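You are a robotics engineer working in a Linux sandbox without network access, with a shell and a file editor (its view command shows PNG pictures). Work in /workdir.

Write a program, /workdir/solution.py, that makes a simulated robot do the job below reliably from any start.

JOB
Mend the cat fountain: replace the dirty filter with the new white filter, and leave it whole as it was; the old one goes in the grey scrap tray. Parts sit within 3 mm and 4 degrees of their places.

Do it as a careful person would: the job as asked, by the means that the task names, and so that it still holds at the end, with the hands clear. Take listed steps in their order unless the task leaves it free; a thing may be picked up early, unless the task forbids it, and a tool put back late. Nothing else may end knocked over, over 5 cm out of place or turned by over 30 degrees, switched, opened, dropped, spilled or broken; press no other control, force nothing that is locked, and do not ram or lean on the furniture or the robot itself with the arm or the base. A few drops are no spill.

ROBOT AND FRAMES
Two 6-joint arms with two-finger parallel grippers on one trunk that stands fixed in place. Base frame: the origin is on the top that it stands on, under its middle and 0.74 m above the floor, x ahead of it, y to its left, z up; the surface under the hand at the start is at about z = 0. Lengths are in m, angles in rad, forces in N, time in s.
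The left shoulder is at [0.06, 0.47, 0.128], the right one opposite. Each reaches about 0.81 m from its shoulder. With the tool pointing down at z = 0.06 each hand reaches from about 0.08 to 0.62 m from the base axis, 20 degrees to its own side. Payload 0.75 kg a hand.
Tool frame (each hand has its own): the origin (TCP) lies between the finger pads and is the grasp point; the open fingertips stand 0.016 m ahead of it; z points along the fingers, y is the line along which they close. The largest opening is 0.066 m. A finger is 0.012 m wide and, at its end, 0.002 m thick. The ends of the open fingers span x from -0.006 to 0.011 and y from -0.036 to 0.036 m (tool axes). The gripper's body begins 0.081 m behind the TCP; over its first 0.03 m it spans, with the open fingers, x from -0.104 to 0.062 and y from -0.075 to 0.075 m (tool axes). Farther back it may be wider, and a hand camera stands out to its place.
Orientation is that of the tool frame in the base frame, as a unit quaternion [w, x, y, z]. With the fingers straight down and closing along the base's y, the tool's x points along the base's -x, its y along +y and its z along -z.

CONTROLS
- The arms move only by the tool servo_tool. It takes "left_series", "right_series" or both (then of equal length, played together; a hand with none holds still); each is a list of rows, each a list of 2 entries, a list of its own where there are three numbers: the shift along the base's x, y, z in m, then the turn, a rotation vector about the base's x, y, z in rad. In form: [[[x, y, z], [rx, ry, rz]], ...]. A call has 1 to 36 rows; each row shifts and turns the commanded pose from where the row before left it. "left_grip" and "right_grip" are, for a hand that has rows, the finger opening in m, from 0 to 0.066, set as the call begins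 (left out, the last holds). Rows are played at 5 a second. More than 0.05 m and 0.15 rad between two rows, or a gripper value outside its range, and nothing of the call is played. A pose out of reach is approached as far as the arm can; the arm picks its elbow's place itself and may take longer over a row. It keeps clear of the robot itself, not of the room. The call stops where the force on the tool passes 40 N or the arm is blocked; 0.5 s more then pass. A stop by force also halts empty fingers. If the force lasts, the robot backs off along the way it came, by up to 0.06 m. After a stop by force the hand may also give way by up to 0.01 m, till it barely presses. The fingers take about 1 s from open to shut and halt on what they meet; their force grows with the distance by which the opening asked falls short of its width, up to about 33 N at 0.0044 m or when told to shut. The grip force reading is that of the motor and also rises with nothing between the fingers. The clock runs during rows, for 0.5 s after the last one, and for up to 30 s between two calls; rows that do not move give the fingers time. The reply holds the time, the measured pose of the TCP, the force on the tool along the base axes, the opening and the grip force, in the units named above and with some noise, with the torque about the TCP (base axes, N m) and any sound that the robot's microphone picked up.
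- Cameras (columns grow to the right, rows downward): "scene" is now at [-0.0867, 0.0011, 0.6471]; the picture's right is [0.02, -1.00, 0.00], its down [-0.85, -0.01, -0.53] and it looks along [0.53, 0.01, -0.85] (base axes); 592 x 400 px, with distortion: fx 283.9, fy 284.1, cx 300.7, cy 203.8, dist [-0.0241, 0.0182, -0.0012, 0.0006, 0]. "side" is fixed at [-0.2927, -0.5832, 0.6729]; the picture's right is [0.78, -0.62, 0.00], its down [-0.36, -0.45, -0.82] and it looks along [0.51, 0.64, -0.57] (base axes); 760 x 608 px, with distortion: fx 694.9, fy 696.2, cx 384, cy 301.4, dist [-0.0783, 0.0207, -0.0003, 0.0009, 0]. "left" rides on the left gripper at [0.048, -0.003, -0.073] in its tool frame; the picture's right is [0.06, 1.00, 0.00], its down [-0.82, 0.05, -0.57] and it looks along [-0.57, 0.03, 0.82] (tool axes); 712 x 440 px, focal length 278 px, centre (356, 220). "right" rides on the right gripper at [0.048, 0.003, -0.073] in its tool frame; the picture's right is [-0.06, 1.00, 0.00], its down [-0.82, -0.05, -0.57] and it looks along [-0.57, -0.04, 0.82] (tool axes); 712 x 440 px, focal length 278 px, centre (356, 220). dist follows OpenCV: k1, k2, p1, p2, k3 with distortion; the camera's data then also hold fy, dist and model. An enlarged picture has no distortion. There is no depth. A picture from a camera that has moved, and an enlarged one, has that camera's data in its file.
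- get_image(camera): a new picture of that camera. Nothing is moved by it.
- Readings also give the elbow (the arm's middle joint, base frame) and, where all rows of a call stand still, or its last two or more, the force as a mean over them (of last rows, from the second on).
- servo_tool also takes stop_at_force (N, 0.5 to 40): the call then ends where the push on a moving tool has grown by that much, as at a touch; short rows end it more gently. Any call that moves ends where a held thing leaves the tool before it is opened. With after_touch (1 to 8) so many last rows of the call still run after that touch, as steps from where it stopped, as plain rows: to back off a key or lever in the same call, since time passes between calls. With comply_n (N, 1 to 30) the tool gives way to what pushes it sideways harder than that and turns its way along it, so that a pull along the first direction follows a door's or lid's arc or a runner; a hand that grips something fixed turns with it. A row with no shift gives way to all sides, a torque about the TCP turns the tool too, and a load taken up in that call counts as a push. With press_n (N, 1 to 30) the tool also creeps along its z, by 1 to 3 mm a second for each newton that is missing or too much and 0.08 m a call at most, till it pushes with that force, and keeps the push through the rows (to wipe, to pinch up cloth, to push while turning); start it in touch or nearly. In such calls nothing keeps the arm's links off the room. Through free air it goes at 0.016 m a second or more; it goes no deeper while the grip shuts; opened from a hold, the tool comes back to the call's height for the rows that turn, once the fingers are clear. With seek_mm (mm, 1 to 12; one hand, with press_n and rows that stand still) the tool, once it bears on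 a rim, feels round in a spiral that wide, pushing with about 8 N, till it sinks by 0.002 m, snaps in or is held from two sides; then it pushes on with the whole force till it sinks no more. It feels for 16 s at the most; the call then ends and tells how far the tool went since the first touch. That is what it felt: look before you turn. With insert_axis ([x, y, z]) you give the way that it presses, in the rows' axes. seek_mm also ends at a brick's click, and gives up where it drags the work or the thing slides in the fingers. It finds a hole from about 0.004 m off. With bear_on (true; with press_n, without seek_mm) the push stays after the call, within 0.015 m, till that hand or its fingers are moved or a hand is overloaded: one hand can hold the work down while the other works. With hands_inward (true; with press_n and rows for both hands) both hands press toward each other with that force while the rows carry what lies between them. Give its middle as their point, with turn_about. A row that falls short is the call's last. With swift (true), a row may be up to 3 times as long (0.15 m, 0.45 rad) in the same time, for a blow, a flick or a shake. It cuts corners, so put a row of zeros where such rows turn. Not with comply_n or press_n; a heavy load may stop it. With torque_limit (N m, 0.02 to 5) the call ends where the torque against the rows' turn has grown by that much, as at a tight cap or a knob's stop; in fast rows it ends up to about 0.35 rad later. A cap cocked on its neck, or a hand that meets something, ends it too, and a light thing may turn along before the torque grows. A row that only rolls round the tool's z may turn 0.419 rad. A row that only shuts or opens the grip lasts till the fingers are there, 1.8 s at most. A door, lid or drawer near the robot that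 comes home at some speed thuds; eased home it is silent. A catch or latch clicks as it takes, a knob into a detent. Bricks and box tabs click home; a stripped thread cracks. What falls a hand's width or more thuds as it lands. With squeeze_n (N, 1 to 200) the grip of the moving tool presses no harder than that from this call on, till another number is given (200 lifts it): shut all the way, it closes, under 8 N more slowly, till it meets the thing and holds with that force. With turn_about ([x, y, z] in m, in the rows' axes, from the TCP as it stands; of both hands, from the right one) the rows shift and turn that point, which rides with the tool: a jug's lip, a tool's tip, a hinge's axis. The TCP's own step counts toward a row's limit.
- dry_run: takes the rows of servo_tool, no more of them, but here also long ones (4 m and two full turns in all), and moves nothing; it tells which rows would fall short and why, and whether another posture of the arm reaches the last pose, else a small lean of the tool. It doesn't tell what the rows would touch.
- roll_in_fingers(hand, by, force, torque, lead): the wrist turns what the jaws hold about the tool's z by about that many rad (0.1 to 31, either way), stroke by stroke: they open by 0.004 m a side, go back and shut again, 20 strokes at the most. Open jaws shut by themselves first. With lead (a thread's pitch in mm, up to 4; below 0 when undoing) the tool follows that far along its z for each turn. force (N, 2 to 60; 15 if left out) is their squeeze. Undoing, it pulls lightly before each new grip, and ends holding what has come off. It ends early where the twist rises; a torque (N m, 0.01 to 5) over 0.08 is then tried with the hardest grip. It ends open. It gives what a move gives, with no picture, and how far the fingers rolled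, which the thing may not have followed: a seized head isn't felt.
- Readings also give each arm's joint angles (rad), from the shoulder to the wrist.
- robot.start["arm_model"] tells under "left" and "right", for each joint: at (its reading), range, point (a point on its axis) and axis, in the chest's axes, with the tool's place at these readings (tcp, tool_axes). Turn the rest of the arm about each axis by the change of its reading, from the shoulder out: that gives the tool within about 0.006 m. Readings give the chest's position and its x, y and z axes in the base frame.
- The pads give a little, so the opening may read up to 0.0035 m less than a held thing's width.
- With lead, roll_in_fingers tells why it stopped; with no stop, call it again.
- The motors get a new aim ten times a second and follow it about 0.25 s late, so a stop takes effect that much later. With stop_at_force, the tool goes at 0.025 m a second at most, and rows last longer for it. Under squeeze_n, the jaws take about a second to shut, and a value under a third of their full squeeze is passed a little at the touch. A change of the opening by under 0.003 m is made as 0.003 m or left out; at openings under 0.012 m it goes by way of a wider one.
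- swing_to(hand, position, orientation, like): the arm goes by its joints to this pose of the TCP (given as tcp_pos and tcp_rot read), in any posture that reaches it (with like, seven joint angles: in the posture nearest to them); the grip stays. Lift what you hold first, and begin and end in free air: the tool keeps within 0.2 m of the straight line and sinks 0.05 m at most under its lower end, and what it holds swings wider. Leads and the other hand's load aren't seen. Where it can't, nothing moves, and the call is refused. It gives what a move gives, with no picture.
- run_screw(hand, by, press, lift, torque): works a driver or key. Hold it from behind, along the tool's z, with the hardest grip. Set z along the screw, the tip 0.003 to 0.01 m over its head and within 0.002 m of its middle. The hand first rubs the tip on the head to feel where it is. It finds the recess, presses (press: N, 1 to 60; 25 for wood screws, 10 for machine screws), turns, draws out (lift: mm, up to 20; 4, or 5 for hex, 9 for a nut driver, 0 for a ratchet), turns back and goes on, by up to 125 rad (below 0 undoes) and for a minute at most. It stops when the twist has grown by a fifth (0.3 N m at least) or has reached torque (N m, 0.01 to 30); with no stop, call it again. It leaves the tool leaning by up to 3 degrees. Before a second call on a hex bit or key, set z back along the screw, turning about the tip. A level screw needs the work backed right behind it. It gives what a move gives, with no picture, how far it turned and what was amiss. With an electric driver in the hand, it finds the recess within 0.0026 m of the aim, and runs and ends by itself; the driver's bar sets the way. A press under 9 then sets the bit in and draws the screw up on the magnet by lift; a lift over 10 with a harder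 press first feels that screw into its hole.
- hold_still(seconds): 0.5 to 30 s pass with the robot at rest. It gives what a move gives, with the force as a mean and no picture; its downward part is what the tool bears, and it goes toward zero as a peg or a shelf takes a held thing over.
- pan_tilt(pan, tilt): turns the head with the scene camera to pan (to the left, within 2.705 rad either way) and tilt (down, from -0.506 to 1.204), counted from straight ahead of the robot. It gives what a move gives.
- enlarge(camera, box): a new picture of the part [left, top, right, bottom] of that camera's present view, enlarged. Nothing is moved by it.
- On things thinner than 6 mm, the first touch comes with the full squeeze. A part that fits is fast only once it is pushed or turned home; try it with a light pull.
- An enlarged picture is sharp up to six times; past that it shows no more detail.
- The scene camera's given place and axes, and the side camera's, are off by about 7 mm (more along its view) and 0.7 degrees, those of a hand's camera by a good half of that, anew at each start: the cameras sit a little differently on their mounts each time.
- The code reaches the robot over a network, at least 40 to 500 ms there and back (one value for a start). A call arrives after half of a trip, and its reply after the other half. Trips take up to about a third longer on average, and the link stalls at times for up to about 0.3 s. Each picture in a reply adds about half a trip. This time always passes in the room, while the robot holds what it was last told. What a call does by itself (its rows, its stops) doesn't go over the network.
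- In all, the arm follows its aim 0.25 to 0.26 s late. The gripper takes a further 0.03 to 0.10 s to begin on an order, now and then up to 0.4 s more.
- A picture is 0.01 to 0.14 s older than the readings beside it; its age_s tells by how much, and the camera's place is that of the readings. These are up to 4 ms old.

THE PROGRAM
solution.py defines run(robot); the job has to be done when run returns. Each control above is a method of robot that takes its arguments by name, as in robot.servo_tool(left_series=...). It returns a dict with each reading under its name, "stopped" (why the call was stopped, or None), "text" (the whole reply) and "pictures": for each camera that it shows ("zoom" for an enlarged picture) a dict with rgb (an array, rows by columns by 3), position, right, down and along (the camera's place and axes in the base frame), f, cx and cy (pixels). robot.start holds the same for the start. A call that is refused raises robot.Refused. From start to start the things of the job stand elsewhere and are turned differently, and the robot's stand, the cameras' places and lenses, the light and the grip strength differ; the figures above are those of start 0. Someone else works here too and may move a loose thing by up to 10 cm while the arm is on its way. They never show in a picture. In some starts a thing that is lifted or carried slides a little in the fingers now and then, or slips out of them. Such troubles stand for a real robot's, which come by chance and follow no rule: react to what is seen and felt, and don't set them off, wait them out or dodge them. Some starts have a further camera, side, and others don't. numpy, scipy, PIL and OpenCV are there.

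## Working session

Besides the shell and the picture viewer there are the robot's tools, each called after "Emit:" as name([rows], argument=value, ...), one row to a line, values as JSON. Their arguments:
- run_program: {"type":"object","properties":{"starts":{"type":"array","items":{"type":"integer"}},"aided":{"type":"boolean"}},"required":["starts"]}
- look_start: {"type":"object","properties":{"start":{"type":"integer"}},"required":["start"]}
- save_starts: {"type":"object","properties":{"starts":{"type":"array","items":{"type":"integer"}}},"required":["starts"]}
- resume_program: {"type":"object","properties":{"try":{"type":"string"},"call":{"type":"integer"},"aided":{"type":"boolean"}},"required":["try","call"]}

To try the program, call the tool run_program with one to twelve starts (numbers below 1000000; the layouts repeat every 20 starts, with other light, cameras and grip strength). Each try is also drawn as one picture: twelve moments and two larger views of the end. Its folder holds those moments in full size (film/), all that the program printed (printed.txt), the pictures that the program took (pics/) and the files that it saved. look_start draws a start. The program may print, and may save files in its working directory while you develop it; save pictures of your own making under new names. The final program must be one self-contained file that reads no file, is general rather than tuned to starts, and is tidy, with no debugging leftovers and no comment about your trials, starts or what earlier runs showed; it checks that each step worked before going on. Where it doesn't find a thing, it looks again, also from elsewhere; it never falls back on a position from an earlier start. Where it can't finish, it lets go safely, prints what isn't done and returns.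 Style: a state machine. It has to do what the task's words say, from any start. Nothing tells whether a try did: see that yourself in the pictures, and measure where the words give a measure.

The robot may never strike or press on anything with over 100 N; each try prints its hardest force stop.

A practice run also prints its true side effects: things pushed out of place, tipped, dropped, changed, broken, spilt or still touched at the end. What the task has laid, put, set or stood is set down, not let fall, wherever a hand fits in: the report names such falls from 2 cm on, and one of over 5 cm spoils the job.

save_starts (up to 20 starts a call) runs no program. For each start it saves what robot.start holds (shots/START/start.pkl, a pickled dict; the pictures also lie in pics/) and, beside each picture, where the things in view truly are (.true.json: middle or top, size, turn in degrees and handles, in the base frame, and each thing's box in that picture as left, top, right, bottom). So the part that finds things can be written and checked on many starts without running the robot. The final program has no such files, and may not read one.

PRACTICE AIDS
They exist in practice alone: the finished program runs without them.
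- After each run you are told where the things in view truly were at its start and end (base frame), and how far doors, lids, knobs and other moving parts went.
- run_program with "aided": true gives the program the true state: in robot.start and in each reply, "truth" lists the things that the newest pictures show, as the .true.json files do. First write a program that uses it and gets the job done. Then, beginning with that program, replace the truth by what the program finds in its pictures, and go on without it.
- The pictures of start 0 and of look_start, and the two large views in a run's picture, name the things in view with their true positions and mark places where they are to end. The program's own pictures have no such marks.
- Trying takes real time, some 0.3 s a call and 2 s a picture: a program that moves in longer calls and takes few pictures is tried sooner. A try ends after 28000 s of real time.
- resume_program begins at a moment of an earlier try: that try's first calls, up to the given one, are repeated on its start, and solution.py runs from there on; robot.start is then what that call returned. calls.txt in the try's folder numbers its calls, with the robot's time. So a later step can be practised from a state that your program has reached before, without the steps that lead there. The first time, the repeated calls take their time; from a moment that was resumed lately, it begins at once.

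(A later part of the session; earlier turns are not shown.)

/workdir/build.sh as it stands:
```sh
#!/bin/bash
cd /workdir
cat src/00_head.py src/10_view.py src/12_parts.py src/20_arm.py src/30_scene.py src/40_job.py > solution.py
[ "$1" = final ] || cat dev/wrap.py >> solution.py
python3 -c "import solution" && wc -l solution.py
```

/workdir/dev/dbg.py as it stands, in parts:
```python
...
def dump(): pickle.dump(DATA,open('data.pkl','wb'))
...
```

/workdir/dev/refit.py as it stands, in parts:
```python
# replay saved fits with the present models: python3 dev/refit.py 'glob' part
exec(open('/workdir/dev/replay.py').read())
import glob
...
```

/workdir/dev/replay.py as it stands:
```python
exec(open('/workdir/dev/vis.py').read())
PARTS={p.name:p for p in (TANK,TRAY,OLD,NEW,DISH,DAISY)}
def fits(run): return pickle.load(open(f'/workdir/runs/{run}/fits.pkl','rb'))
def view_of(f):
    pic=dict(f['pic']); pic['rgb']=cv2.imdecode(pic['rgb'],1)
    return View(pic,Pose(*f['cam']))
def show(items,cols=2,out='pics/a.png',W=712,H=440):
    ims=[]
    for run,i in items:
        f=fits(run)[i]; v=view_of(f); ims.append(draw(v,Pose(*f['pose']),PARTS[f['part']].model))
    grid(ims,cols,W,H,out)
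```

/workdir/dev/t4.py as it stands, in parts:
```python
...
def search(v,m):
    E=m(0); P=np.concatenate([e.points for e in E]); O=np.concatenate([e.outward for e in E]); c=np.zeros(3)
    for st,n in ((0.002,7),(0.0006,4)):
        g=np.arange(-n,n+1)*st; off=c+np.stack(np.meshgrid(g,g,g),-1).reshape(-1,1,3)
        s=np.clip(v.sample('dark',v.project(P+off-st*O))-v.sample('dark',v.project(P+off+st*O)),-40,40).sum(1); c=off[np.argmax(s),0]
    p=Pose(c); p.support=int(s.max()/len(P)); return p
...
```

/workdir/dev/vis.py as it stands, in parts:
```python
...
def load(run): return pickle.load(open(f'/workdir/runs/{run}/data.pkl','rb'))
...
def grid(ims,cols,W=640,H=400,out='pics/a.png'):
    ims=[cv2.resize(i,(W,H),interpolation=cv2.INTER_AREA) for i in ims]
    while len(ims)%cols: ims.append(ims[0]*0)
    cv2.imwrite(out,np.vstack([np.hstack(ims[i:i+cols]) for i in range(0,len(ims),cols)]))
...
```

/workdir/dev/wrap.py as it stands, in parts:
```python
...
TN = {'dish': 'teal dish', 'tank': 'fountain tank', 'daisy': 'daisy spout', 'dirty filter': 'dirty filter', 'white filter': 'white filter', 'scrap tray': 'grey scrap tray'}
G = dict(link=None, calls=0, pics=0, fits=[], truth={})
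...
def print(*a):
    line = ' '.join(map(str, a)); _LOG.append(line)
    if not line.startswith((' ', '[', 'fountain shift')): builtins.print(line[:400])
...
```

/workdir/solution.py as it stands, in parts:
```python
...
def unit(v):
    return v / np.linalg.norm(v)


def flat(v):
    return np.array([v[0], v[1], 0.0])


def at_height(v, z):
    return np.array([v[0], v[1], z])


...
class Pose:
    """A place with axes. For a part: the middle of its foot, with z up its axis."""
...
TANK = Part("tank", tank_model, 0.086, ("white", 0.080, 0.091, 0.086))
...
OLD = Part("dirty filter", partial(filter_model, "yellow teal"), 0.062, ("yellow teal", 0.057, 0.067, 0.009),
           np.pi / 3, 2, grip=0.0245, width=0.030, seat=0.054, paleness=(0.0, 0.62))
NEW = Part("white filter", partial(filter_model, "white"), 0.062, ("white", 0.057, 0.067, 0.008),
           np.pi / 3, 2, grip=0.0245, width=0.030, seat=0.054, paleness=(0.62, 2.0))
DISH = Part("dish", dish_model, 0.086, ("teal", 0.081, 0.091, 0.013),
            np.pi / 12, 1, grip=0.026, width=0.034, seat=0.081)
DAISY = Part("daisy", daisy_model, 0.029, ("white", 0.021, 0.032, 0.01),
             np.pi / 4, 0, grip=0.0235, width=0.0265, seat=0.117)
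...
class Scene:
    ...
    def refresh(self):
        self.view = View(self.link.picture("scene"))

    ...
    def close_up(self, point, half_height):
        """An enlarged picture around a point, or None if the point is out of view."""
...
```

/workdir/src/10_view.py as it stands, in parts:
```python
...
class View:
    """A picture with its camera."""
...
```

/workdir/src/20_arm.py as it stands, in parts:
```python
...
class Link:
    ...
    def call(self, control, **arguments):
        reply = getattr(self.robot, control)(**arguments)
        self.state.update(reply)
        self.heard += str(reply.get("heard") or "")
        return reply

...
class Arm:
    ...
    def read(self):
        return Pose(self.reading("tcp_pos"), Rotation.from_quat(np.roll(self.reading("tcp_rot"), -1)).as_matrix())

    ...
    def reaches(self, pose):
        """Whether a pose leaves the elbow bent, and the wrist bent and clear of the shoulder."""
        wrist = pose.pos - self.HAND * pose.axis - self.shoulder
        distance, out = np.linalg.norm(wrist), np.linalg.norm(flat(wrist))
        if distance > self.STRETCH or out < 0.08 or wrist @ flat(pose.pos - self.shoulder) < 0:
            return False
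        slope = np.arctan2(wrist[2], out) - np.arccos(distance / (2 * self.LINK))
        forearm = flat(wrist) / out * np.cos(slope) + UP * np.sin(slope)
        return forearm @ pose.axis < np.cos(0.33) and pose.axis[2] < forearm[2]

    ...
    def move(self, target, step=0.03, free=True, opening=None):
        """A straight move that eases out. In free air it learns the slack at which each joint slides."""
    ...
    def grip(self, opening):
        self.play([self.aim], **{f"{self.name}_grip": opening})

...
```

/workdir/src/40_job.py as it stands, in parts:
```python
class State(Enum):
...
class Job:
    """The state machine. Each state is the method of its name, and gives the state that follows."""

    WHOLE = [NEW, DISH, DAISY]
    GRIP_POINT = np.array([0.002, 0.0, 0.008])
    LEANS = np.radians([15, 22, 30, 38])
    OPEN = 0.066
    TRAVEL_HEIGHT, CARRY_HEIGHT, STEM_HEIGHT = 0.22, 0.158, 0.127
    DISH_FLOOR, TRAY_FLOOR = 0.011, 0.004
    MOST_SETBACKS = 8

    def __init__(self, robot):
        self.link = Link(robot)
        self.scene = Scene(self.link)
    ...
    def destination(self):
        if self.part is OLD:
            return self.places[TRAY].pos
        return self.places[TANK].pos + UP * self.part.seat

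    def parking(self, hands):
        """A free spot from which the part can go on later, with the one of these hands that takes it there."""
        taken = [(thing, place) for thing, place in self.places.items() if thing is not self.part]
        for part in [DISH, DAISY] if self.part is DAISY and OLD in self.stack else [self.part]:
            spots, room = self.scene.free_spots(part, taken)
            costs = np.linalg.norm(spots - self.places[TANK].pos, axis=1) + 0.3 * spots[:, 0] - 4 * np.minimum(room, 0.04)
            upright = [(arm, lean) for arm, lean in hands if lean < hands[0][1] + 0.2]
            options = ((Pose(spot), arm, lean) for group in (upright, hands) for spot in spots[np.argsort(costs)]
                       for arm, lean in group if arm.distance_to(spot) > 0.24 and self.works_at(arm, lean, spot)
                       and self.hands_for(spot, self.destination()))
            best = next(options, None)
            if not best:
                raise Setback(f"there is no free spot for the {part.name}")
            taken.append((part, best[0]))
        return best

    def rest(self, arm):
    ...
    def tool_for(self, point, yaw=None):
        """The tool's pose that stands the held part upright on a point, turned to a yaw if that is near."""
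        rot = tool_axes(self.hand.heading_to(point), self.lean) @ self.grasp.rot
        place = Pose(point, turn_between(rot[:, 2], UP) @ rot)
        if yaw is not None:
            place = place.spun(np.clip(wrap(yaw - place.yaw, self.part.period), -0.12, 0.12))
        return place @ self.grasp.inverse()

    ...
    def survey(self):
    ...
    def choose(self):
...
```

```bash
cd /workdir && python3 - <<'EOF'
p='src/20_arm.py'; s=open(p).read()
s=s.replace('''        """Whether a pose leaves the elbow bent, and the wrist bent and clear of the shoulder."""
''','''        """Whether a pose leaves the elbow and the wrist bent, and the hand clear of the shoulder."""
        ahead = flat(pose.pos - self.shoulder)
        if np.linalg.norm(ahead) < 0.155 + 0.2 * max(pose.axis @ unit(ahead), -0.05):
            return False
''')
s=s.replace("wrist @ flat(pose.pos - self.shoulder) < 0","wrist @ ahead < 0")
open(p,'w').write(s)
p='src/40_job.py'; s=open(p).read()
s=s.replace("LEANS = np.radians([15, 22, 30, 38])","LEANS = np.radians([15, 22, 30, 38, 6, -3])")
s=s.replace("if lean < hands[0][1] + 0.2]","if abs(lean - hands[0][1]) < 0.2]")
open(p,'w').write(s)
EOF
cat > dev/drops.py <<'EOF'

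import os
def _enc(pic):
    pic = dict(pic); pic['rgb'] = cv2.imencode('.png', pic['rgb'])[1]; return pic
def _run(robot):
    job = Job(robot); G['job'] = job; rng = np.random.default_rng(int(abs(robot.start['left_tcp_pos'][0]) * 1e6) + 1); drops = []
    job.survey()
    try:
        for part in (DAISY, DISH, OLD, NEW):
            job.scene.refresh(); before = job.scene.view.picture
            if part is NEW: Job.scrapped = True
            state = job.choose()
            assert job.part is part
            if state is State.SIGHT:
                job.goal = Pose(job.destination()); state = State.TAKE; job.goal_skew = job.hand.skew
            while state not in (State.PARK, State.SCRAP, State.FIT): state = getattr(job, state.name.lower())()
            tank = job.places[TANK].pos
            other = (job.hand.tool @ job.grasp).pos if part is NEW else job.goal.pos
            d = rng.uniform(0.005, 0.1 + part.radius)
            job.hand.move(job.tool_for(at_height(tank + d * unit(flat(other - tank)), job.CARRY_HEIGHT)), step=0.02)
            at = job.hand.tool @ job.grasp
            job.hand.grip(0.066); job.grasp = None; job.link.call('hold_still', seconds=2)
            job.rest(job.hand); job.scene.refresh()
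            t = G['truth'][TN[part.name]]; c = np.array(t['centre'])
            z = job.scene.close_up(c, part.radius + 0.04)
            print('DROP', part.name, f'd {d:.3f} -> dist {np.linalg.norm(flat(c - tank)):.3f} z {c[2]:.3f} tilt {t["tilt"]}', job.link.heard[-20:])
            drops.append(dict(part=part.name, before=_enc(before), after=_enc(job.scene.view.picture), zoom=z and _enc(z.picture), truth=dict(G['truth']), at=(at.pos, at.rot), d=d, places={k.name: (v.pos, v.rot) for k, v in job.places.items()}, stack=[p.name for p in job.stack]))
            job.places[part] = Pose(flat(c))
    except Setback as e: print('ended', e)
    finally: pickle.dump(drops, open('drops.pkl', 'wb'))
EOF
./build.sh && cat dev/drops.py >> solution.py
```

```text
1218 solution.py
```

Emit:
run_program(starts=[12,1,3,5,6,11,13,14,15,16,18,19], aided=true)

```text
start 12: the program ran to its end; ended at 226 s after 148 calls; force stops 0; side effects: cf filter old was dropped, not set down; picture: runs/022_start12/film.png
truly, at the start (base frame, m): fountain tank middle [0.22, 0.151, 0.064], turned -93.0 degrees; white filter middle [0.187, 0.347, 0.016], turned -106.0 degrees; teal dish middle [0.22, 0.151, 0.098], turned -93.0 degrees; daisy spout middle [0.22, 0.151, 0.131], turned -93.0 degrees; scrap top [0.286, -0.179, 0.004], turned -90.0 degrees; leaflet middle [0.513, 0.138, 0.133], turned -93.0 degrees; grey scrap tray middle [0.286, -0.179, 0.018], turned -90.0 degrees
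truly, at the end (base frame, m): fountain tank middle [0.22, 0.151, 0.064], turned -93.0 degrees; white filter middle [0.198, 0.186, 0.109], turned -117.0 degrees; teal dish middle [0.323, 0.306, 0.017], turned -67.0 degrees; daisy spout middle [0.281, 0.32, 0.025], turned -46.0 degrees; dirty filter middle [0.359, 0.033, 0.016], turned -150.0 degrees; scrap top [0.286, -0.179, 0.004], turned -90.0 degrees; grey scrap tray middle [0.286, -0.179, 0.018], turned -90.0 degrees; leaflet middle [0.514, 0.138, 0.133], turned -92.0 degrees
DROP daisy d 0.035 -> dist 0.040 z 0.109 tilt 29 pop
DROP dish d 0.175 -> dist 0.182 z 0.023 tilt 5 popthud
DROP dirty filter d 0.083 -> dist 0.181 z 0.016 tilt 179 popthud
DROP white filter d 0.014 -> dist 0.044 z 0.109 tilt 47 popthud

start 1: the program ran to its end; ended at 196 s after 109 calls; force stops 0; side effects: none; picture: runs/022_start1/film.png
truly, at the start (base frame, m): fountain tank middle [0.264, 0.022, 0.064], turned -86.0 degrees; white filter middle [0.267, 0.262, 0.016], turned -94.0 degrees; teal dish middle [0.264, 0.022, 0.098], turned -86.0 degrees; daisy spout middle [0.264, 0.022, 0.131], turned -86.0 degrees; scrap top [0.321, -0.286, 0.004], turned -90.0 degrees; leaflet middle [0.557, 0.041, 0.133], turned -86.0 degrees; grey scrap tray middle [0.321, -0.286, 0.018], turned -90.0 degrees
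truly, at the end (base frame, m): fountain tank middle [0.263, 0.022, 0.064], turned -87.0 degrees; white filter middle [0.267, 0.262, 0.016], turned -94.0 degrees; teal dish middle [0.209, 0.067, 0.105], turned -95.0 degrees; daisy spout middle [0.168, -0.091, 0.019], turned 60.0 degrees; dirty filter middle [0.263, 0.022, 0.069], turned -87.0 degrees; scrap top [0.321, -0.286, 0.004], turned -90.0 degrees; leaflet middle [0.557, 0.041, 0.133], turned -86.0 degrees; grey scrap tray middle [0.321, -0.286, 0.018], turned -90.0 degrees
DROP daisy d 0.095 -> dist 0.150 z 0.019 tilt 131 popthud
DROP dish d 0.039 -> dist 0.072 z 0.105 tilt 26 popthud
ended the tank is not where it was

start 3: the program ran to its end; ended at 213 s after 132 calls; force stops 0; side effects: cf flower is still touched; cf filter old was dropped, not set down; picture: runs/022_start3/film.png
truly, at the start (base frame, m): fountain tank middle [0.187, 0.108, 0.064], turned -99.0 degrees; white filter middle [0.288, 0.334, 0.016], turned -92.0 degrees; teal dish middle [0.187, 0.108, 0.098], turned -99.0 degrees; daisy spout middle [0.187, 0.108, 0.131], turned -99.0 degrees; scrap top [0.25, -0.215, 0.004], turned -90.0 degrees; leaflet middle [0.477, 0.06, 0.133], turned -99.0 degrees; grey scrap tray middle [0.25, -0.215, 0.018], turned -90.0 degrees
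truly, at the end (base frame, m): fountain tank middle [0.188, 0.109, 0.064], turned -99.0 degrees; white filter middle [0.293, 0.345, 0.016], turned -92.0 degrees; teal dish middle [0.261, 0.22, 0.062], turned -78.0 degrees; daisy spout middle [0.284, 0.309, 0.028], turned -79.0 degrees; dirty filter middle [0.17, 0.001, 0.062], turned -16.0 degrees; scrap top [0.25, -0.215, 0.004], turned -90.0 degrees; leaflet middle [0.477, 0.06, 0.133], turned -99.0 degrees; grey scrap tray middle [0.25, -0.215, 0.018], turned -90.0 degrees
DROP daisy d 0.042 -> dist 0.047 z 0.109 tilt 28 pop
DROP dish d 0.082 -> dist 0.125 z 0.062 tilt 38 pop
DROP dirty filter d 0.115 -> dist 0.114 z 0.062 tilt 73 pop
ended something is in the way over the white filter

start 5: the program ran to its end; ended at 125 s after 83 calls; force stops 0; side effects: cf flower is still touched; picture: runs/022_start5/film.png
truly, at the start (base frame, m): fountain tank middle [0.312, -0.001, 0.064], turned -92.0 degrees; white filter middle [0.283, 0.241, 0.016], turned -94.0 degrees; teal dish middle [0.312, -0.001, 0.098], turned -92.0 degrees; daisy spout middle [0.312, -0.001, 0.131], turned -92.0 degrees; scrap top [0.321, -0.286, 0.004], turned -90.0 degrees; grey scrap tray middle [0.321, -0.286, 0.018], turned -90.0 degrees; leaflet middle [0.605, -0.014, 0.133], turned -92.0 degrees
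truly, at the end (base frame, m): fountain tank middle [0.312, -0.001, 0.064], turned -92.0 degrees; white filter middle [0.283, 0.241, 0.016], turned -94.0 degrees; teal dish middle [0.312, -0.002, 0.098], turned -92.0 degrees; daisy spout middle [0.275, -0.025, 0.108], turned -96.0 degrees; scrap top [0.321, -0.286, 0.004], turned -90.0 degrees; leaflet middle [0.605, -0.014, 0.133], turned -92.0 degrees; grey scrap tray middle [0.321, -0.286, 0.018], turned -90.0 degrees
DROP daisy d 0.054 -> dist 0.055 z 0.108 tilt 24 pop
ended something is in the way over the dish

start 6: the program ran to its end; ended at 245 s after 148 calls; force stops 0; side effects: cf flower on the floor; cf filter old was dropped, not set down; picture: runs/022_start6/film.png
truly, at the start (base frame, m): fountain tank middle [0.257, 0.085, 0.064], turned -89.0 degrees; white filter middle [0.33, 0.322, 0.016], turned -82.0 degrees; teal dish middle [0.257, 0.085, 0.098], turned -89.0 degrees; daisy spout middle [0.257, 0.085, 0.131], turned -89.0 degrees; scrap top [0.321, -0.215, 0.004], turned -90.0 degrees; leaflet middle [0.55, 0.092, 0.133], turned -89.0 degrees; grey scrap tray middle [0.321, -0.215, 0.018], turned -90.0 degrees
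truly, at the end (base frame, m): fountain tank middle [0.257, 0.086, 0.064], turned -88.0 degrees; white filter middle [0.328, 0.221, 0.016], turned -73.0 degrees; teal dish middle [0.123, 0.164, 0.058], turned -109.0 degrees; daisy spout middle [-1.929, 0.359, -0.726], turned 37.0 degrees; dirty filter middle [0.306, -0.085, 0.019], turned 125.0 degrees; scrap top [0.321, -0.217, 0.004], turned -90.0 degrees; grey scrap tray middle [0.321, -0.217, 0.018], turned -90.0 degrees
DROP daisy d 0.022 -> dist 0.025 z 0.109 tilt 29 pop
DROP dish d 0.153 -> dist 0.164 z 0.058 tilt 35 thud, thudthud, thud
DROP dirty filter d 0.086 -> dist 0.164 z 0.019 tilt 162 thud, thudthud, thud
DROP white filter d 0.048 -> dist 0.164 z 0.016 tilt 0 thud, thudthud, thud

start 11: the program ran to its end; ended at 195 s after 124 calls; force stops 0; side effects: cf filter old was dropped, not set down; picture: runs/022_start11/film.png
truly, at the start (base frame, m): fountain tank middle [0.231, -0.06, 0.064], turned -81.0 degrees; white filter middle [0.255, 0.217, 0.016], turned -79.0 degrees; teal dish middle [0.231, -0.06, 0.098], turned -81.0 degrees; daisy spout middle [0.231, -0.06, 0.131], turned -81.0 degrees; scrap top [0.286, -0.321, 0.004], turned -90.0 degrees; leaflet middle [0.521, -0.015, 0.133], turned -81.0 degrees; grey scrap tray middle [0.286, -0.321, 0.018], turned -90.0 degrees
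truly, at the end (base frame, m): fountain tank middle [0.231, -0.058, 0.064], turned -80.0 degrees; white filter middle [0.207, 0.174, 0.016], turned -79.0 degrees; teal dish middle [0.109, -0.141, 0.06], turned -54.0 degrees; daisy spout middle [0.108, 0.018, 0.014], turned -17.0 degrees; dirty filter middle [0.275, -0.187, 0.055], turned -84.0 degrees; scrap top [0.286, -0.321, 0.004], turned -90.0 degrees; grey scrap tray middle [0.286, -0.321, 0.018], turned -90.0 degrees; leaflet middle [0.521, -0.015, 0.133], turned -81.0 degrees
DROP daisy d 0.101 -> dist 0.151 z 0.014 tilt 0 popthud
DROP dish d 0.114 -> dist 0.145 z 0.060 tilt 36 popthud
DROP dirty filter d 0.110 -> dist 0.131 z 0.055 tilt 46 popthud
ended the white filter is not where it was

start 13: the program ran to its end; ended at 274 s after 145 calls; force stops 0; side effects: cf flower on the floor; cf filter old was dropped, not set down; picture: runs/022_start13/film.png
truly, at the start (base frame, m): fountain tank middle [0.215, 0.086, 0.064], turned -99.0 degrees; white filter middle [0.304, 0.263, 0.016], turned -83.0 degrees; teal dish middle [0.215, 0.086, 0.098], turned -99.0 degrees; daisy spout middle [0.215, 0.086, 0.131], turned -99.0 degrees; scrap top [0.321, -0.286, 0.004], turned -90.0 degrees; leaflet middle [0.506, 0.043, 0.133], turned -99.0 degrees; grey scrap tray middle [0.321, -0.286, 0.018], turned -90.0 degrees
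truly, at the end (base frame, m): fountain tank middle [0.215, 0.084, 0.064], turned -100.0 degrees; white filter middle [0.29, 0.365, 0.016], turned 60.0 degrees; teal dish middle [0.107, 0.165, 0.061], turned -99.0 degrees; daisy spout middle [-0.22, 0.248, -0.721], turned 146.0 degrees; dirty filter middle [0.257, -0.121, 0.016], turned 111.0 degrees; scrap top [0.321, -0.286, 0.004], turned -90.0 degrees; grey scrap tray middle [0.321, -0.286, 0.018], turned -90.0 degrees
DROP daisy d 0.074 -> dist 0.072 z 0.106 tilt 0 pop
DROP dish d 0.077 -> dist 0.135 z 0.061 tilt 38 popthudthud
DROP dirty filter d 0.090 -> dist 0.212 z 0.016 tilt 180 popthudthud
DROP white filter d 0.109 -> dist 0.287 z 0.016 tilt 180 popthudthud

start 14: the program ran to its end; ended at 186 s after 110 calls; force stops 0; side effects: cf tank is still touched; picture: runs/022_start14/film.png
truly, at the start (base frame, m): fountain tank middle [0.26, 0.063, 0.064], turned -92.0 degrees; white filter middle [0.19, 0.283, 0.016], turned -76.0 degrees; teal dish middle [0.26, 0.063, 0.098], turned -92.0 degrees; daisy spout middle [0.26, 0.063, 0.131], turned -92.0 degrees; scrap top [0.321, -0.215, 0.004], turned -90.0 degrees; grey scrap tray middle [0.321, -0.215, 0.018], turned -90.0 degrees; leaflet middle [0.554, 0.05, 0.133], turned -92.0 degrees
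truly, at the end (base frame, m): fountain tank middle [0.259, 0.06, 0.064], turned -92.0 degrees; white filter middle [0.19, 0.283, 0.016], turned -76.0 degrees; teal dish middle [0.076, 0.123, 0.017], turned -118.0 degrees; daisy spout middle [0.279, -0.059, 0.014], turned 63.0 degrees; dirty filter middle [0.259, 0.061, 0.069], turned -90.0 degrees; scrap top [0.321, -0.215, 0.004], turned -90.0 degrees; leaflet middle [0.554, 0.05, 0.133], turned -92.0 degrees; grey scrap tray middle [0.321, -0.215, 0.018], turned -90.0 degrees
DROP daisy d 0.121 -> dist 0.125 z 0.014 tilt 180 popthud
DROP dish d 0.064 -> dist 0.185 z 0.017 tilt 0 popthud
ended the right arm stopped in row 6 (right hand): the held thing left the tool; the commanded pose is now the measured one

start 15: the program ran to its end; ended at 168 s after 96 calls; force stops 0; side effects: none; picture: runs/022_start15/film.png
truly, at the start (base frame, m): fountain tank middle [0.258, 0.048, 0.064], turned -99.0 degrees; white filter middle [0.311, 0.219, 0.016], turned -90.0 degrees; teal dish middle [0.258, 0.048, 0.098], turned -99.0 degrees; daisy spout middle [0.258, 0.048, 0.131], turned -99.0 degrees; scrap top [0.321, -0.286, 0.004], turned -90.0 degrees; grey scrap tray middle [0.321, -0.286, 0.018], turned -90.0 degrees; leaflet middle [0.548, 0.004, 0.133], turned -99.0 degrees
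truly, at the end (base frame, m): fountain tank middle [0.258, 0.048, 0.064], turned -99.0 degrees; white filter middle [0.311, 0.219, 0.016], turned -90.0 degrees; teal dish middle [0.195, 0.08, 0.106], turned -103.0 degrees; daisy spout middle [0.127, 0.069, 0.085], turned -69.0 degrees; dirty filter middle [0.258, 0.048, 0.069], turned -99.0 degrees; scrap top [0.321, -0.286, 0.004], turned -90.0 degrees; leaflet middle [0.548, 0.004, 0.133], turned -99.0 degrees; grey scrap tray middle [0.321, -0.286, 0.018], turned -90.0 degrees
DROP daisy d 0.058 -> dist 0.046 z 0.106 tilt 0 pop
DROP dish d 0.055 -> dist 0.067 z 0.106 tilt 26 pop
ended the tank is not where it was

start 16: the program ran to its end; ended at 235 s after 151 calls; force stops 0; side effects: cf filter old was dropped, not set down; picture: runs/022_start16/film.png
truly, at the start (base frame, m): fountain tank middle [0.189, 0.073, 0.064], turned -104.0 degrees; white filter middle [0.272, 0.237, 0.016], turned -75.0 degrees; teal dish middle [0.189, 0.073, 0.098], turned -104.0 degrees; daisy spout middle [0.189, 0.073, 0.131], turned -104.0 degrees; scrap top [0.25, -0.286, 0.004], turned -90.0 degrees; leaflet middle [0.474, 0.004, 0.133], turned -104.0 degrees; grey scrap tray middle [0.25, -0.286, 0.018], turned -90.0 degrees
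truly, at the end (base frame, m): fountain tank middle [0.188, 0.074, 0.064], turned -103.0 degrees; white filter middle [0.289, 0.286, 0.016], turned 44.0 degrees; teal dish middle [0.093, 0.186, 0.06], turned -121.0 degrees; daisy spout middle [0.317, -0.141, 0.014], turned 29.0 degrees; dirty filter middle [0.192, -0.107, 0.016], turned -166.0 degrees; scrap top [0.251, -0.286, 0.004], turned -90.0 degrees; grey scrap tray middle [0.251, -0.286, 0.018], turned -90.0 degrees
DROP daisy d 0.109 -> dist 0.177 z 0.014 tilt 180 popthud
DROP dish d 0.084 -> dist 0.139 z 0.060 tilt 36 popthud
DROP dirty filter d 0.135 -> dist 0.186 z 0.016 tilt 0 popthud
DROP white filter d 0.077 -> dist 0.234 z 0.016 tilt 180 popthud

start 18: the program ran to its end; ended at 222 s after 137 calls; force stops 0; side effects: cf filter old was dropped, not set down; picture: runs/022_start18/film.png
truly, at the start (base frame, m): fountain tank middle [0.284, -0.003, 0.064], turned -92.0 degrees; white filter middle [0.281, 0.258, 0.016], turned -57.0 degrees; teal dish middle [0.284, -0.003, 0.098], turned -92.0 degrees; daisy spout middle [0.284, -0.003, 0.131], turned -92.0 degrees; scrap top [0.321, -0.286, 0.004], turned -90.0 degrees; grey scrap tray middle [0.321, -0.286, 0.018], turned -90.0 degrees; leaflet middle [0.577, -0.013, 0.133], turned -92.0 degrees
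truly, at the end (base frame, m): fountain tank middle [0.284, -0.001, 0.064], turned -91.0 degrees; white filter middle [0.263, 0.315, 0.016], turned -57.0 degrees; teal dish middle [0.156, -0.144, 0.017], turned -74.0 degrees; daisy spout middle [0.221, 0.093, 0.014], turned -64.0 degrees; dirty filter middle [0.285, -0.117, 0.061], turned -62.0 degrees; scrap top [0.321, -0.286, 0.004], turned -90.0 degrees; grey scrap tray middle [0.321, -0.286, 0.018], turned -90.0 degrees; leaflet middle [0.577, -0.013, 0.133], turned -92.0 degrees
DROP daisy d 0.106 -> dist 0.121 z 0.014 tilt 180 popthud
DROP dish d 0.087 -> dist 0.191 z 0.017 tilt 0 popthud
DROP dirty filter d 0.095 -> dist 0.110 z 0.061 tilt 63 popthud
ended the white filter is not where it was

start 19: the program ran to its end; ended at 271 s after 142 calls; force stops 0; side effects: cf flower on the floor; cf filter old was dropped, not set down; picture: runs/022_start19/film.png
truly, at the start (base frame, m): fountain tank middle [0.25, -0.08, 0.064], turned -81.0 degrees; white filter middle [0.142, 0.118, 0.016], turned -80.0 degrees; teal dish middle [0.25, -0.08, 0.098], turned -81.0 degrees; daisy spout middle [0.25, -0.08, 0.131], turned -81.0 degrees; scrap top [0.286, -0.392, 0.004], turned -90.0 degrees; grey scrap tray middle [0.286, -0.392, 0.018], turned -90.0 degrees; leaflet middle [0.54, -0.036, 0.133], turned -81.0 degrees
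truly, at the end (base frame, m): fountain tank middle [0.251, -0.077, 0.064], turned -79.0 degrees; white filter middle [0.191, 0.065, 0.016], turned -68.0 degrees; teal dish middle [0.115, -0.133, 0.06], turned -78.0 degrees; daisy spout middle [-1.79, -0.352, -0.726], turned 8.0 degrees; dirty filter middle [0.341, -0.198, 0.016], turned -138.0 degrees; scrap top [0.286, -0.392, 0.004], turned -90.0 degrees; grey scrap tray middle [0.286, -0.392, 0.018], turned -90.0 degrees
DROP daisy d 0.037 -> dist 0.044 z 0.109 tilt 29 pop
DROP dish d 0.093 -> dist 0.148 z 0.060 tilt 36 popthud, thud
DROP dirty filter d 0.141 -> dist 0.146 z 0.016 tilt 0 popthud, thud
DROP white filter d 0.132 -> dist 0.159 z 0.016 tilt 0 popthud, thud
```

```bash
cd /workdir; python3 - <<'EOF'
import glob,re
for f in sorted(glob.glob('runs/0[12][0279]_*/log.txt')):
    L=open(f).read().split('\n')
    for i,l in enumerate(L):
        if re.match(r'\[.*LIFT dirty',l):
            b=[m for m in L[:i] if '| tank' in m][-1].split('| tank')[-1]
            a=[m for m in L[i:] if '| tank' in m or m.startswith('  tank')]
            a=a[0].split('tank')[1][:32] if a else ''
            fit=[m for m in L[:i] if 'hand dirty' in m][-1]
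            print(f.split('/')[1],l.split('filter')[1][:28],'SLIP' if 'STOPPED' in L[i+1] else '    ',b,a,re.search(r'tilt.*vsguess \(.*?\)',fit).group(0))
EOF
grep -n "get_image\|servo" runs/022_start14/calls.txt | tail -3 | cut -c1-600; tail -5 runs/022_start14/log.txt | cut -c1-250
```

```text
108:108 183.1 s servo_tool
109:109 183.2 s get_image
110:110 185.4 s servo_tool
[183s #109] LIFT dirty filter right lean 15 open 0.0269 dirty (261.0 62.0 53.5) y-92 t0
    #110 STOPPED stopped in row 6 (right hand): the held thing left the tool; the commanded pose is now the measured one
ended the right arm stopped in row 6 (right hand): the held thing left the tool; the commanded pose is now the measured one
 calls 110 pics 27 cpu 5.128600312
  tank (259.0 60.0 0.5) y-92 t0 | white (190.0 283.0 0.5) y-76 t0 | dish (76.0 123.0 0.0) y-118 t0 | daisy (279.0 -59.0 0.0) y63 t180 | dirty (259.0 61.0 53.5) y-90 t0 | scrap (321.0 -215.0 0.5) y-90 t0Traceback (most recent call last):
  File "<stdin>", line 9, in <module>
IndexError: list index out of range
```

```bash
cd /workdir && python3 - <<'EOF'
import glob,re
for f in sorted(glob.glob('runs/0[12][0279]_*/log.txt')):
    L=open(f).read().split('\n')
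    for i,l in enumerate(L):
        if re.match(r'\[.*LIFT dirty',l):
            b=[m for m in L[:i] if '| tank' in m]
            if not b: continue
            b=b[-1].split('| tank')[-1]
            a=[m for m in L[i:] if '| tank' in m or m.startswith('  tank')]
            a=a[0].split('tank')[1][:26] if a else ''
            fit=[m for m in L[:i] if 'hand dirty' in m][-1]
            nxt=[m for m in L[i:i+3] if 'hand dirty' in m]
            print(f.split('/')[1],l.split('filter')[1][:28],'SLIP' if 'STOPPED' in L[i+1] else '    ',b[:24],a,re.search(r'tilt.*vsguess \(.*?\)',fit).group(0), '|', re.search(r'tilt.*vsguess \(.*?\)',nxt[0]).group(0) if nxt else '')
EOF
```

```text
Traceback (most recent call last):
  File "<stdin>", line 11, in <module>
IndexError: list index out of range
```

```bash
cd /workdir && python3 - <<'EOF'
import glob,re
def g(m): 
    x=re.search(r'tilt.*vsguess \(.*?\)',m[-1]) if m else None
    return x.group(0) if x else ''
for f in sorted(glob.glob('runs/019_*/log.txt')+glob.glob('runs/02[02]_*/log.txt')):
    L=open(f).read().split('\n')
    for i,l in enumerate(L):
        if re.match(r'\[.*LIFT dirty',l):
            b=[m for m in L[:i] if '| tank' in m][-1].split('| tank')[-1]
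            a=[m for m in L[i:] if '| tank' in m or m.startswith('  tank')]
            a=a[0].split('tank')[1][:26] if a else ''
            print(f.split('/')[1],l.split('filter')[1][:28],'SLIP' if 'STOPPED' in L[i+1] else '    ',b[:24],a,g([m for m in L[:i] if 'hand dirty' in m]), '|', g([m for m in L[i:i+3] if 'hand dirty' in m]))
EOF
```

```text
019_start1  right lean 15 open 0.0267 d       (263.0 22.0 0.5) y-87 t  (263.0 22.0 0.5) y-87 t0 tilt 0.1 vsguess (0.0 0.6 0.3) | tilt 0.7 vsguess (0.3 -0.4 -0.0)
019_start2  right lean 15 open 0.0276 d       (286.0 12.0 0.5) y-101   (286.0 12.0 0.5) y-101 t0 tilt 0.1 vsguess (0.6 -0.1 0.6) | tilt 0.3 vsguess (-0.2 0.2 -0.0)
019_start4  right lean 15 open 0.0277 d       (230.0 -4.0 0.5) y-98 t  (230.0 -4.0 0.5) y-98 t0 tilt 0.2 vsguess (1.4 -0.2 1.9) | tilt 0.1 vsguess (-0.2 -0.1 0.6)
019_start7  right lean 15 open 0.0277 d       (221.0 63.0 0.5) y-79 t  (221.0 63.0 0.5) y-79 t0 tilt 0.2 vsguess (0.0 -1.9 -0.4) | tilt 0.5 vsguess (-0.4 -0.1 -0.2)
020_start10  right lean 15 open 0.0286 d SLIP  (242.0 -20.0 0.5) y-76   (242.0 -20.0 0.5) y-76 t0 tilt 0.2 vsguess (0.7 0.2 -1.3) | 
020_start10  right lean 15 open 0.0281 d       (242.0 -20.0 0.5) y-76   (242.0 -20.0 0.5) y-76 t0 tilt 0.1 vsguess (0.9 1.4 -0.2) | tilt 0.3 vsguess (0.6 0.2 -0.0)
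020_start11  right lean 15 open 0.0282 d       (231.0 -57.0 0.5) y-80   (231.0 -58.0 0.5) y-80 t0 tilt 0.0 vsguess (0.2 0.2 2.4) | tilt 0.2 vsguess (0.3 -0.4 0.1)
020_start12  left lean 15 open 0.0269 di       (220.0 151.0 0.5) y-93   (220.0 151.0 0.5) y-93 t0 tilt 0.4 vsguess (-0.8 0.5 -0.8) | tilt 0.6 vsguess (0.1 -0.2 -0.3)
020_start12  right lean 15 open 0.0282 d       (220.0 151.0 0.5) y-93   (220.0 151.0 0.5) y-93 t0 tilt 0.1 vsguess (-0.4 0.9 1.1) | tilt 0.5 vsguess (-0.0 -0.0 0.1)
020_start13  right lean 15 open 0.0285 d       (215.0 85.0 0.5) y-98 t  (215.0 85.0 0.5) y-98 t0 tilt 0.1 vsguess (0.6 0.4 1.4) | tilt 0.3 vsguess (0.3 -0.2 0.0)
020_start14  right lean 15 open 0.0267 d       (260.0 63.0 0.5) y-92 t  (260.0 63.0 0.5) y-92 t0 tilt 0.1 vsguess (1.4 0.3 0.2) | tilt 0.4 vsguess (-0.1 -0.1 0.2)
020_start15  right lean 15 open 0.0282 d       (258.0 48.0 0.5) y-99 t  (258.0 48.0 0.5) y-99 t0 tilt 0.2 vsguess (0.3 -0.6 1.0) | tilt 0.4 vsguess (0.0 0.1 -0.1)
020_start16  right lean 15 open 0.029 di       (189.0 74.0 0.5) y-103   (189.0 74.0 0.5) y-103 t0 tilt 0.1 vsguess (-0.7 0.2 -0.1) | tilt 0.3 vsguess (0.2 0.2 -0.1)
020_start17  right lean 15 open 0.0286 d       (259.0 24.0 0.5) y-78 t  (259.0 24.0 0.5) y-78 t0 tilt 0.1 vsguess (-0.7 -0.2 0.9) | tilt 0.3 vsguess (0.0 0.1 -0.2)
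020_start18  right lean 15 open 0.0269 d       (283.0 1.0 0.5) y-90 t0  (283.0 1.0 0.5) y-90 t0 tilt 0.0 vsguess (-0.5 0.0 0.1) | tilt 0.2 vsguess (-0.2 -0.1 -0.6)
020_start19  right lean 15 open 0.0285 d       (250.0 -77.0 0.5) y-80   (250.0 -77.0 0.5) y-80 t0 tilt 0.4 vsguess (-0.4 0.6 0.0) | tilt 0.5 vsguess (0.2 -0.1 0.2)
020_start2  right lean 15 open 0.0276 d SLIP  (286.0 13.0 0.5) y-100   (287.0 11.0 0.5) y-100 t0 tilt 0.0 vsguess (0.0 0.0 1.7) | 
020_start2  right lean 15 open 0.0268 d       (287.0 11.0 0.5) y-100   (287.0 11.0 0.5) y-100 t0 tilt 0.1 vsguess (-1.2 -3.2 -2.8) | tilt 0.3 vsguess (0.2 0.3 0.0)
020_start8  right lean 15 open 0.0272 d SLIP  (216.0 -115.0 0.5) y-86  (216.0 -115.0 0.5) y-86 t tilt 0.4 vsguess (1.0 -0.2 1.1) | 
020_start8  right lean 15 open 0.0267 d       (216.0 -115.0 0.5) y-86  (216.0 -115.0 0.5) y-86 t tilt 0.3 vsguess (0.6 -0.6 1.0) | tilt 0.6 vsguess (0.2 0.3 -0.1)
022_start11  right lean 15 open 0.0282 d       (231.0 -58.0 0.5) y-80   (231.0 -58.0 0.5) y-80 t0 tilt 0.0 vsguess (-0.4 -1.9 0.7) | tilt 0.6 vsguess (0.2 0.4 0.5)
022_start12  left lean 15 open 0.0267 di       (220.0 151.0 0.5) y-93   (220.0 151.0 0.5) y-93 t0 tilt 0.5 vsguess (0.5 -2.1 1.0) | tilt 0.3 vsguess (-0.1 0.1 0.6)
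022_start13  right lean 15 open 0.0285 d       (215.0 84.0 0.5) y-100   (215.0 84.0 0.5) y-100 t0 tilt 0.1 vsguess (0.7 -1.0 0.6) | tilt 0.1 vsguess (-0.0 -0.1 -6.1)
022_start14  right lean 15 open 0.0269 d SLIP  (260.0 63.0 0.5) y-92 t  (259.0 60.0 0.5) y-92 t0  tilt 0.2 vsguess (0.5 -1.7 1.1) | 
022_start16  right lean 15 open 0.029 di       (188.0 74.0 0.5) y-103   (188.0 74.0 0.5) y-103 t0 tilt 0.1 vsguess (-0.6 -1.5 0.0) | tilt 0.6 vsguess (-0.5 0.1 0.1)
022_start18  right lean 15 open 0.0269 d       (284.0 -1.0 0.5) y-91 t  (284.0 -1.0 0.5) y-91 t0 tilt 0.0 vsguess (-0.3 -1.3 -0.4) | tilt 0.4 vsguess (0.2 0.2 0.1)
022_start19  right lean 15 open 0.0285 d       (251.0 -77.0 0.5) y-79   (251.0 -77.0 0.5) y-79 t0 tilt 0.2 vsguess (-0.8 0.3 -1.0) | tilt 0.5 vsguess (0.5 0.0 -0.1)
022_start3  right lean 22 open 0.0288 d       (188.0 109.0 0.5) y-99   (188.0 109.0 0.5) y-99 t0 tilt 0.2 vsguess (2.1 0.1 1.0) | tilt 0.1 vsguess (-0.3 0.0 -0.1)
022_start6  right lean 15 open 0.0273 d       (257.0 86.0 0.5) y-88 t  (257.0 86.0 0.5) y-88 t0 tilt 0.0 vsguess (-0.5 0.3 2.5) | tilt 0.3 vsguess (0.0 0.5 -0.3)
```

```bash
cd /workdir && cat > dev/slides.py <<'EOF'
import glob,re,sys
import numpy as np
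for f in sorted(sum((glob.glob(f'runs/{p}_*/log.txt') for p in sys.argv[1:]),[])):
    L=open(f).read().split('\n'); st=''; out=[]; n=0
    for l in L:
        m=re.match(r'\[(\d+)s.*?\] (\w+) (\w+)',l)
        if m: st=m.group(2)+':'+m.group(3); n+=m.group(2)=='LIFT'
        m=re.search(r'hand \w+ d0.012 .*tilt (\S+) vsguess \((.*?)\)',l)
        if m and not st.startswith('TAKE'):
            v=np.array(m.group(2).split(),float)
            if np.linalg.norm(v)>2.5 or float(m.group(1))>3: out.append(f'{st} {v} t{m.group(1)}')
        if 'STOPPED' in l: out.append(st+' SLIP '+l.split('stopped in ')[-1][:7])
        if 'not where it was' in l: out.append('MOVED '+l[10:16])
    print(f.split('/')[1],n,out)
EOF
python3 dev/slides.py 017 019 020 022
```

```text
017_start1 4 ['FIT:white [-0.4  0.4 -6.6] t1.4', 'MOVED dish i']
017_start2 0 ['UNCLIP:daisy SLIP row 8 (']
017_start3 6 ['PARK:dish [-2.4 -1.3 -0.7] t1.0', 'LIFT:dirty [ 1.6 -0.8 -3.4] t0.1', 'LIFT:daisy [1.6 2.1 0.3] t1.3']
017_start4 4 ['LIFT:dish [1.9 1.5 2.7] t0.8']
017_start5 6 ['LIFT:dirty [0.5 1.2 2.6] t0.1']
017_start7 0 ['UNCLIP:daisy SLIP row 3 (']
017_start8 2 ['PARK:daisy [ 0.  -1.6 -1.5] t4.8']
017_start9 7 []
019_start1 3 ['PARK:dish [-0.1 -0.1 -6.4] t1.7']
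019_start2 19 ['LIFT:daisy [0.1 0.2 0.7] t3.5', 'PARK:daisy [ 0.2 -0.1 -9. ] t2.0']
019_start4 6 []
019_start7 6 []
020_start10 4 ['LIFT:dirty SLIP row 7 (', 'SCRAP:dirty SLIP row 5 (']
020_start11 6 []
020_start12 4 []
020_start13 6 ['LIFT:daisy [0.4 0.6 1.5] t4.6']
020_start14 6 ['SCRAP:dirty [-0.6  0.2 -4. ] t2.1', 'LIFT:white [  0.5  -0.4 -12.9] t1.7']
020_start15 6 ['PARK:daisy [ 0.4  0.4 -2.8] t2.5']
020_start16 6 []
020_start17 6 ['MOVED dish i']
020_start18 6 []
020_start19 6 []
020_start2 8 ['LIFT:dirty SLIP row 7 (', 'SCRAP:dirty [ 0.1  0.3 -5.6] t2.3', 'MOVED dish i', 'LIFT:dish SLIP row 5 (']
020_start8 7 ['LIFT:dirty SLIP row 10 ']
022_start1 2 ['MOVED tank i']
022_start11 3 ['MOVED white ']
022_start12 4 ['LIFT:white [-1.3  0.2 -0.5] t4.2']
022_start13 4 ['LIFT:dirty [-0.  -0.1 -6.1] t0.1']
022_start14 3 ['LIFT:dirty SLIP row 6 (']
022_start15 2 ['MOVED tank i']
022_start16 4 []
022_start18 3 ['MOVED white ']
022_start19 4 []
022_start3 3 []
022_start5 1 []
022_start6 4 []
```

```bash
cd /workdir && cat >> dev/replay.py <<'EOF'
import glob
def dec(pic):
    pic=dict(pic); pic['rgb']=cv2.imdecode(pic['rgb'],1); return View(pic)
def drops():
    out=[]
    for r in sorted(glob.glob('/workdir/runs/022_*/drops.pkl')):
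        for d in pickle.load(open(r,'rb')): d['run']=r.split('/')[-2]; out.append(d)
    return out
EOF
python3 - <<'EOF'
exec(open('dev/replay.py').read())
D=sorted(drops(),key=lambda d:(d['part'],d['truth'][TN[d['part']]]['tilt'])); ims=[]
for d in D:
    if d['zoom'] is None: continue
    im=dec(d['zoom']).rgb.astype(np.uint8)[:,:,::-1].copy(); im=cv2.resize(im,(296,200),interpolation=cv2.INTER_AREA)
    cv2.putText(im,f"{d['run'][9:]} t{d['truth'][TN[d['part']]]['tilt']}",(3,16),0,0.55,(0,0,255),2); ims.append(im)
print(len(ims), dec(D[0]['zoom']).rgb.shape)
grid(ims,7,266,180)
EOF
```

```text
36 (399, 592, 3)
```

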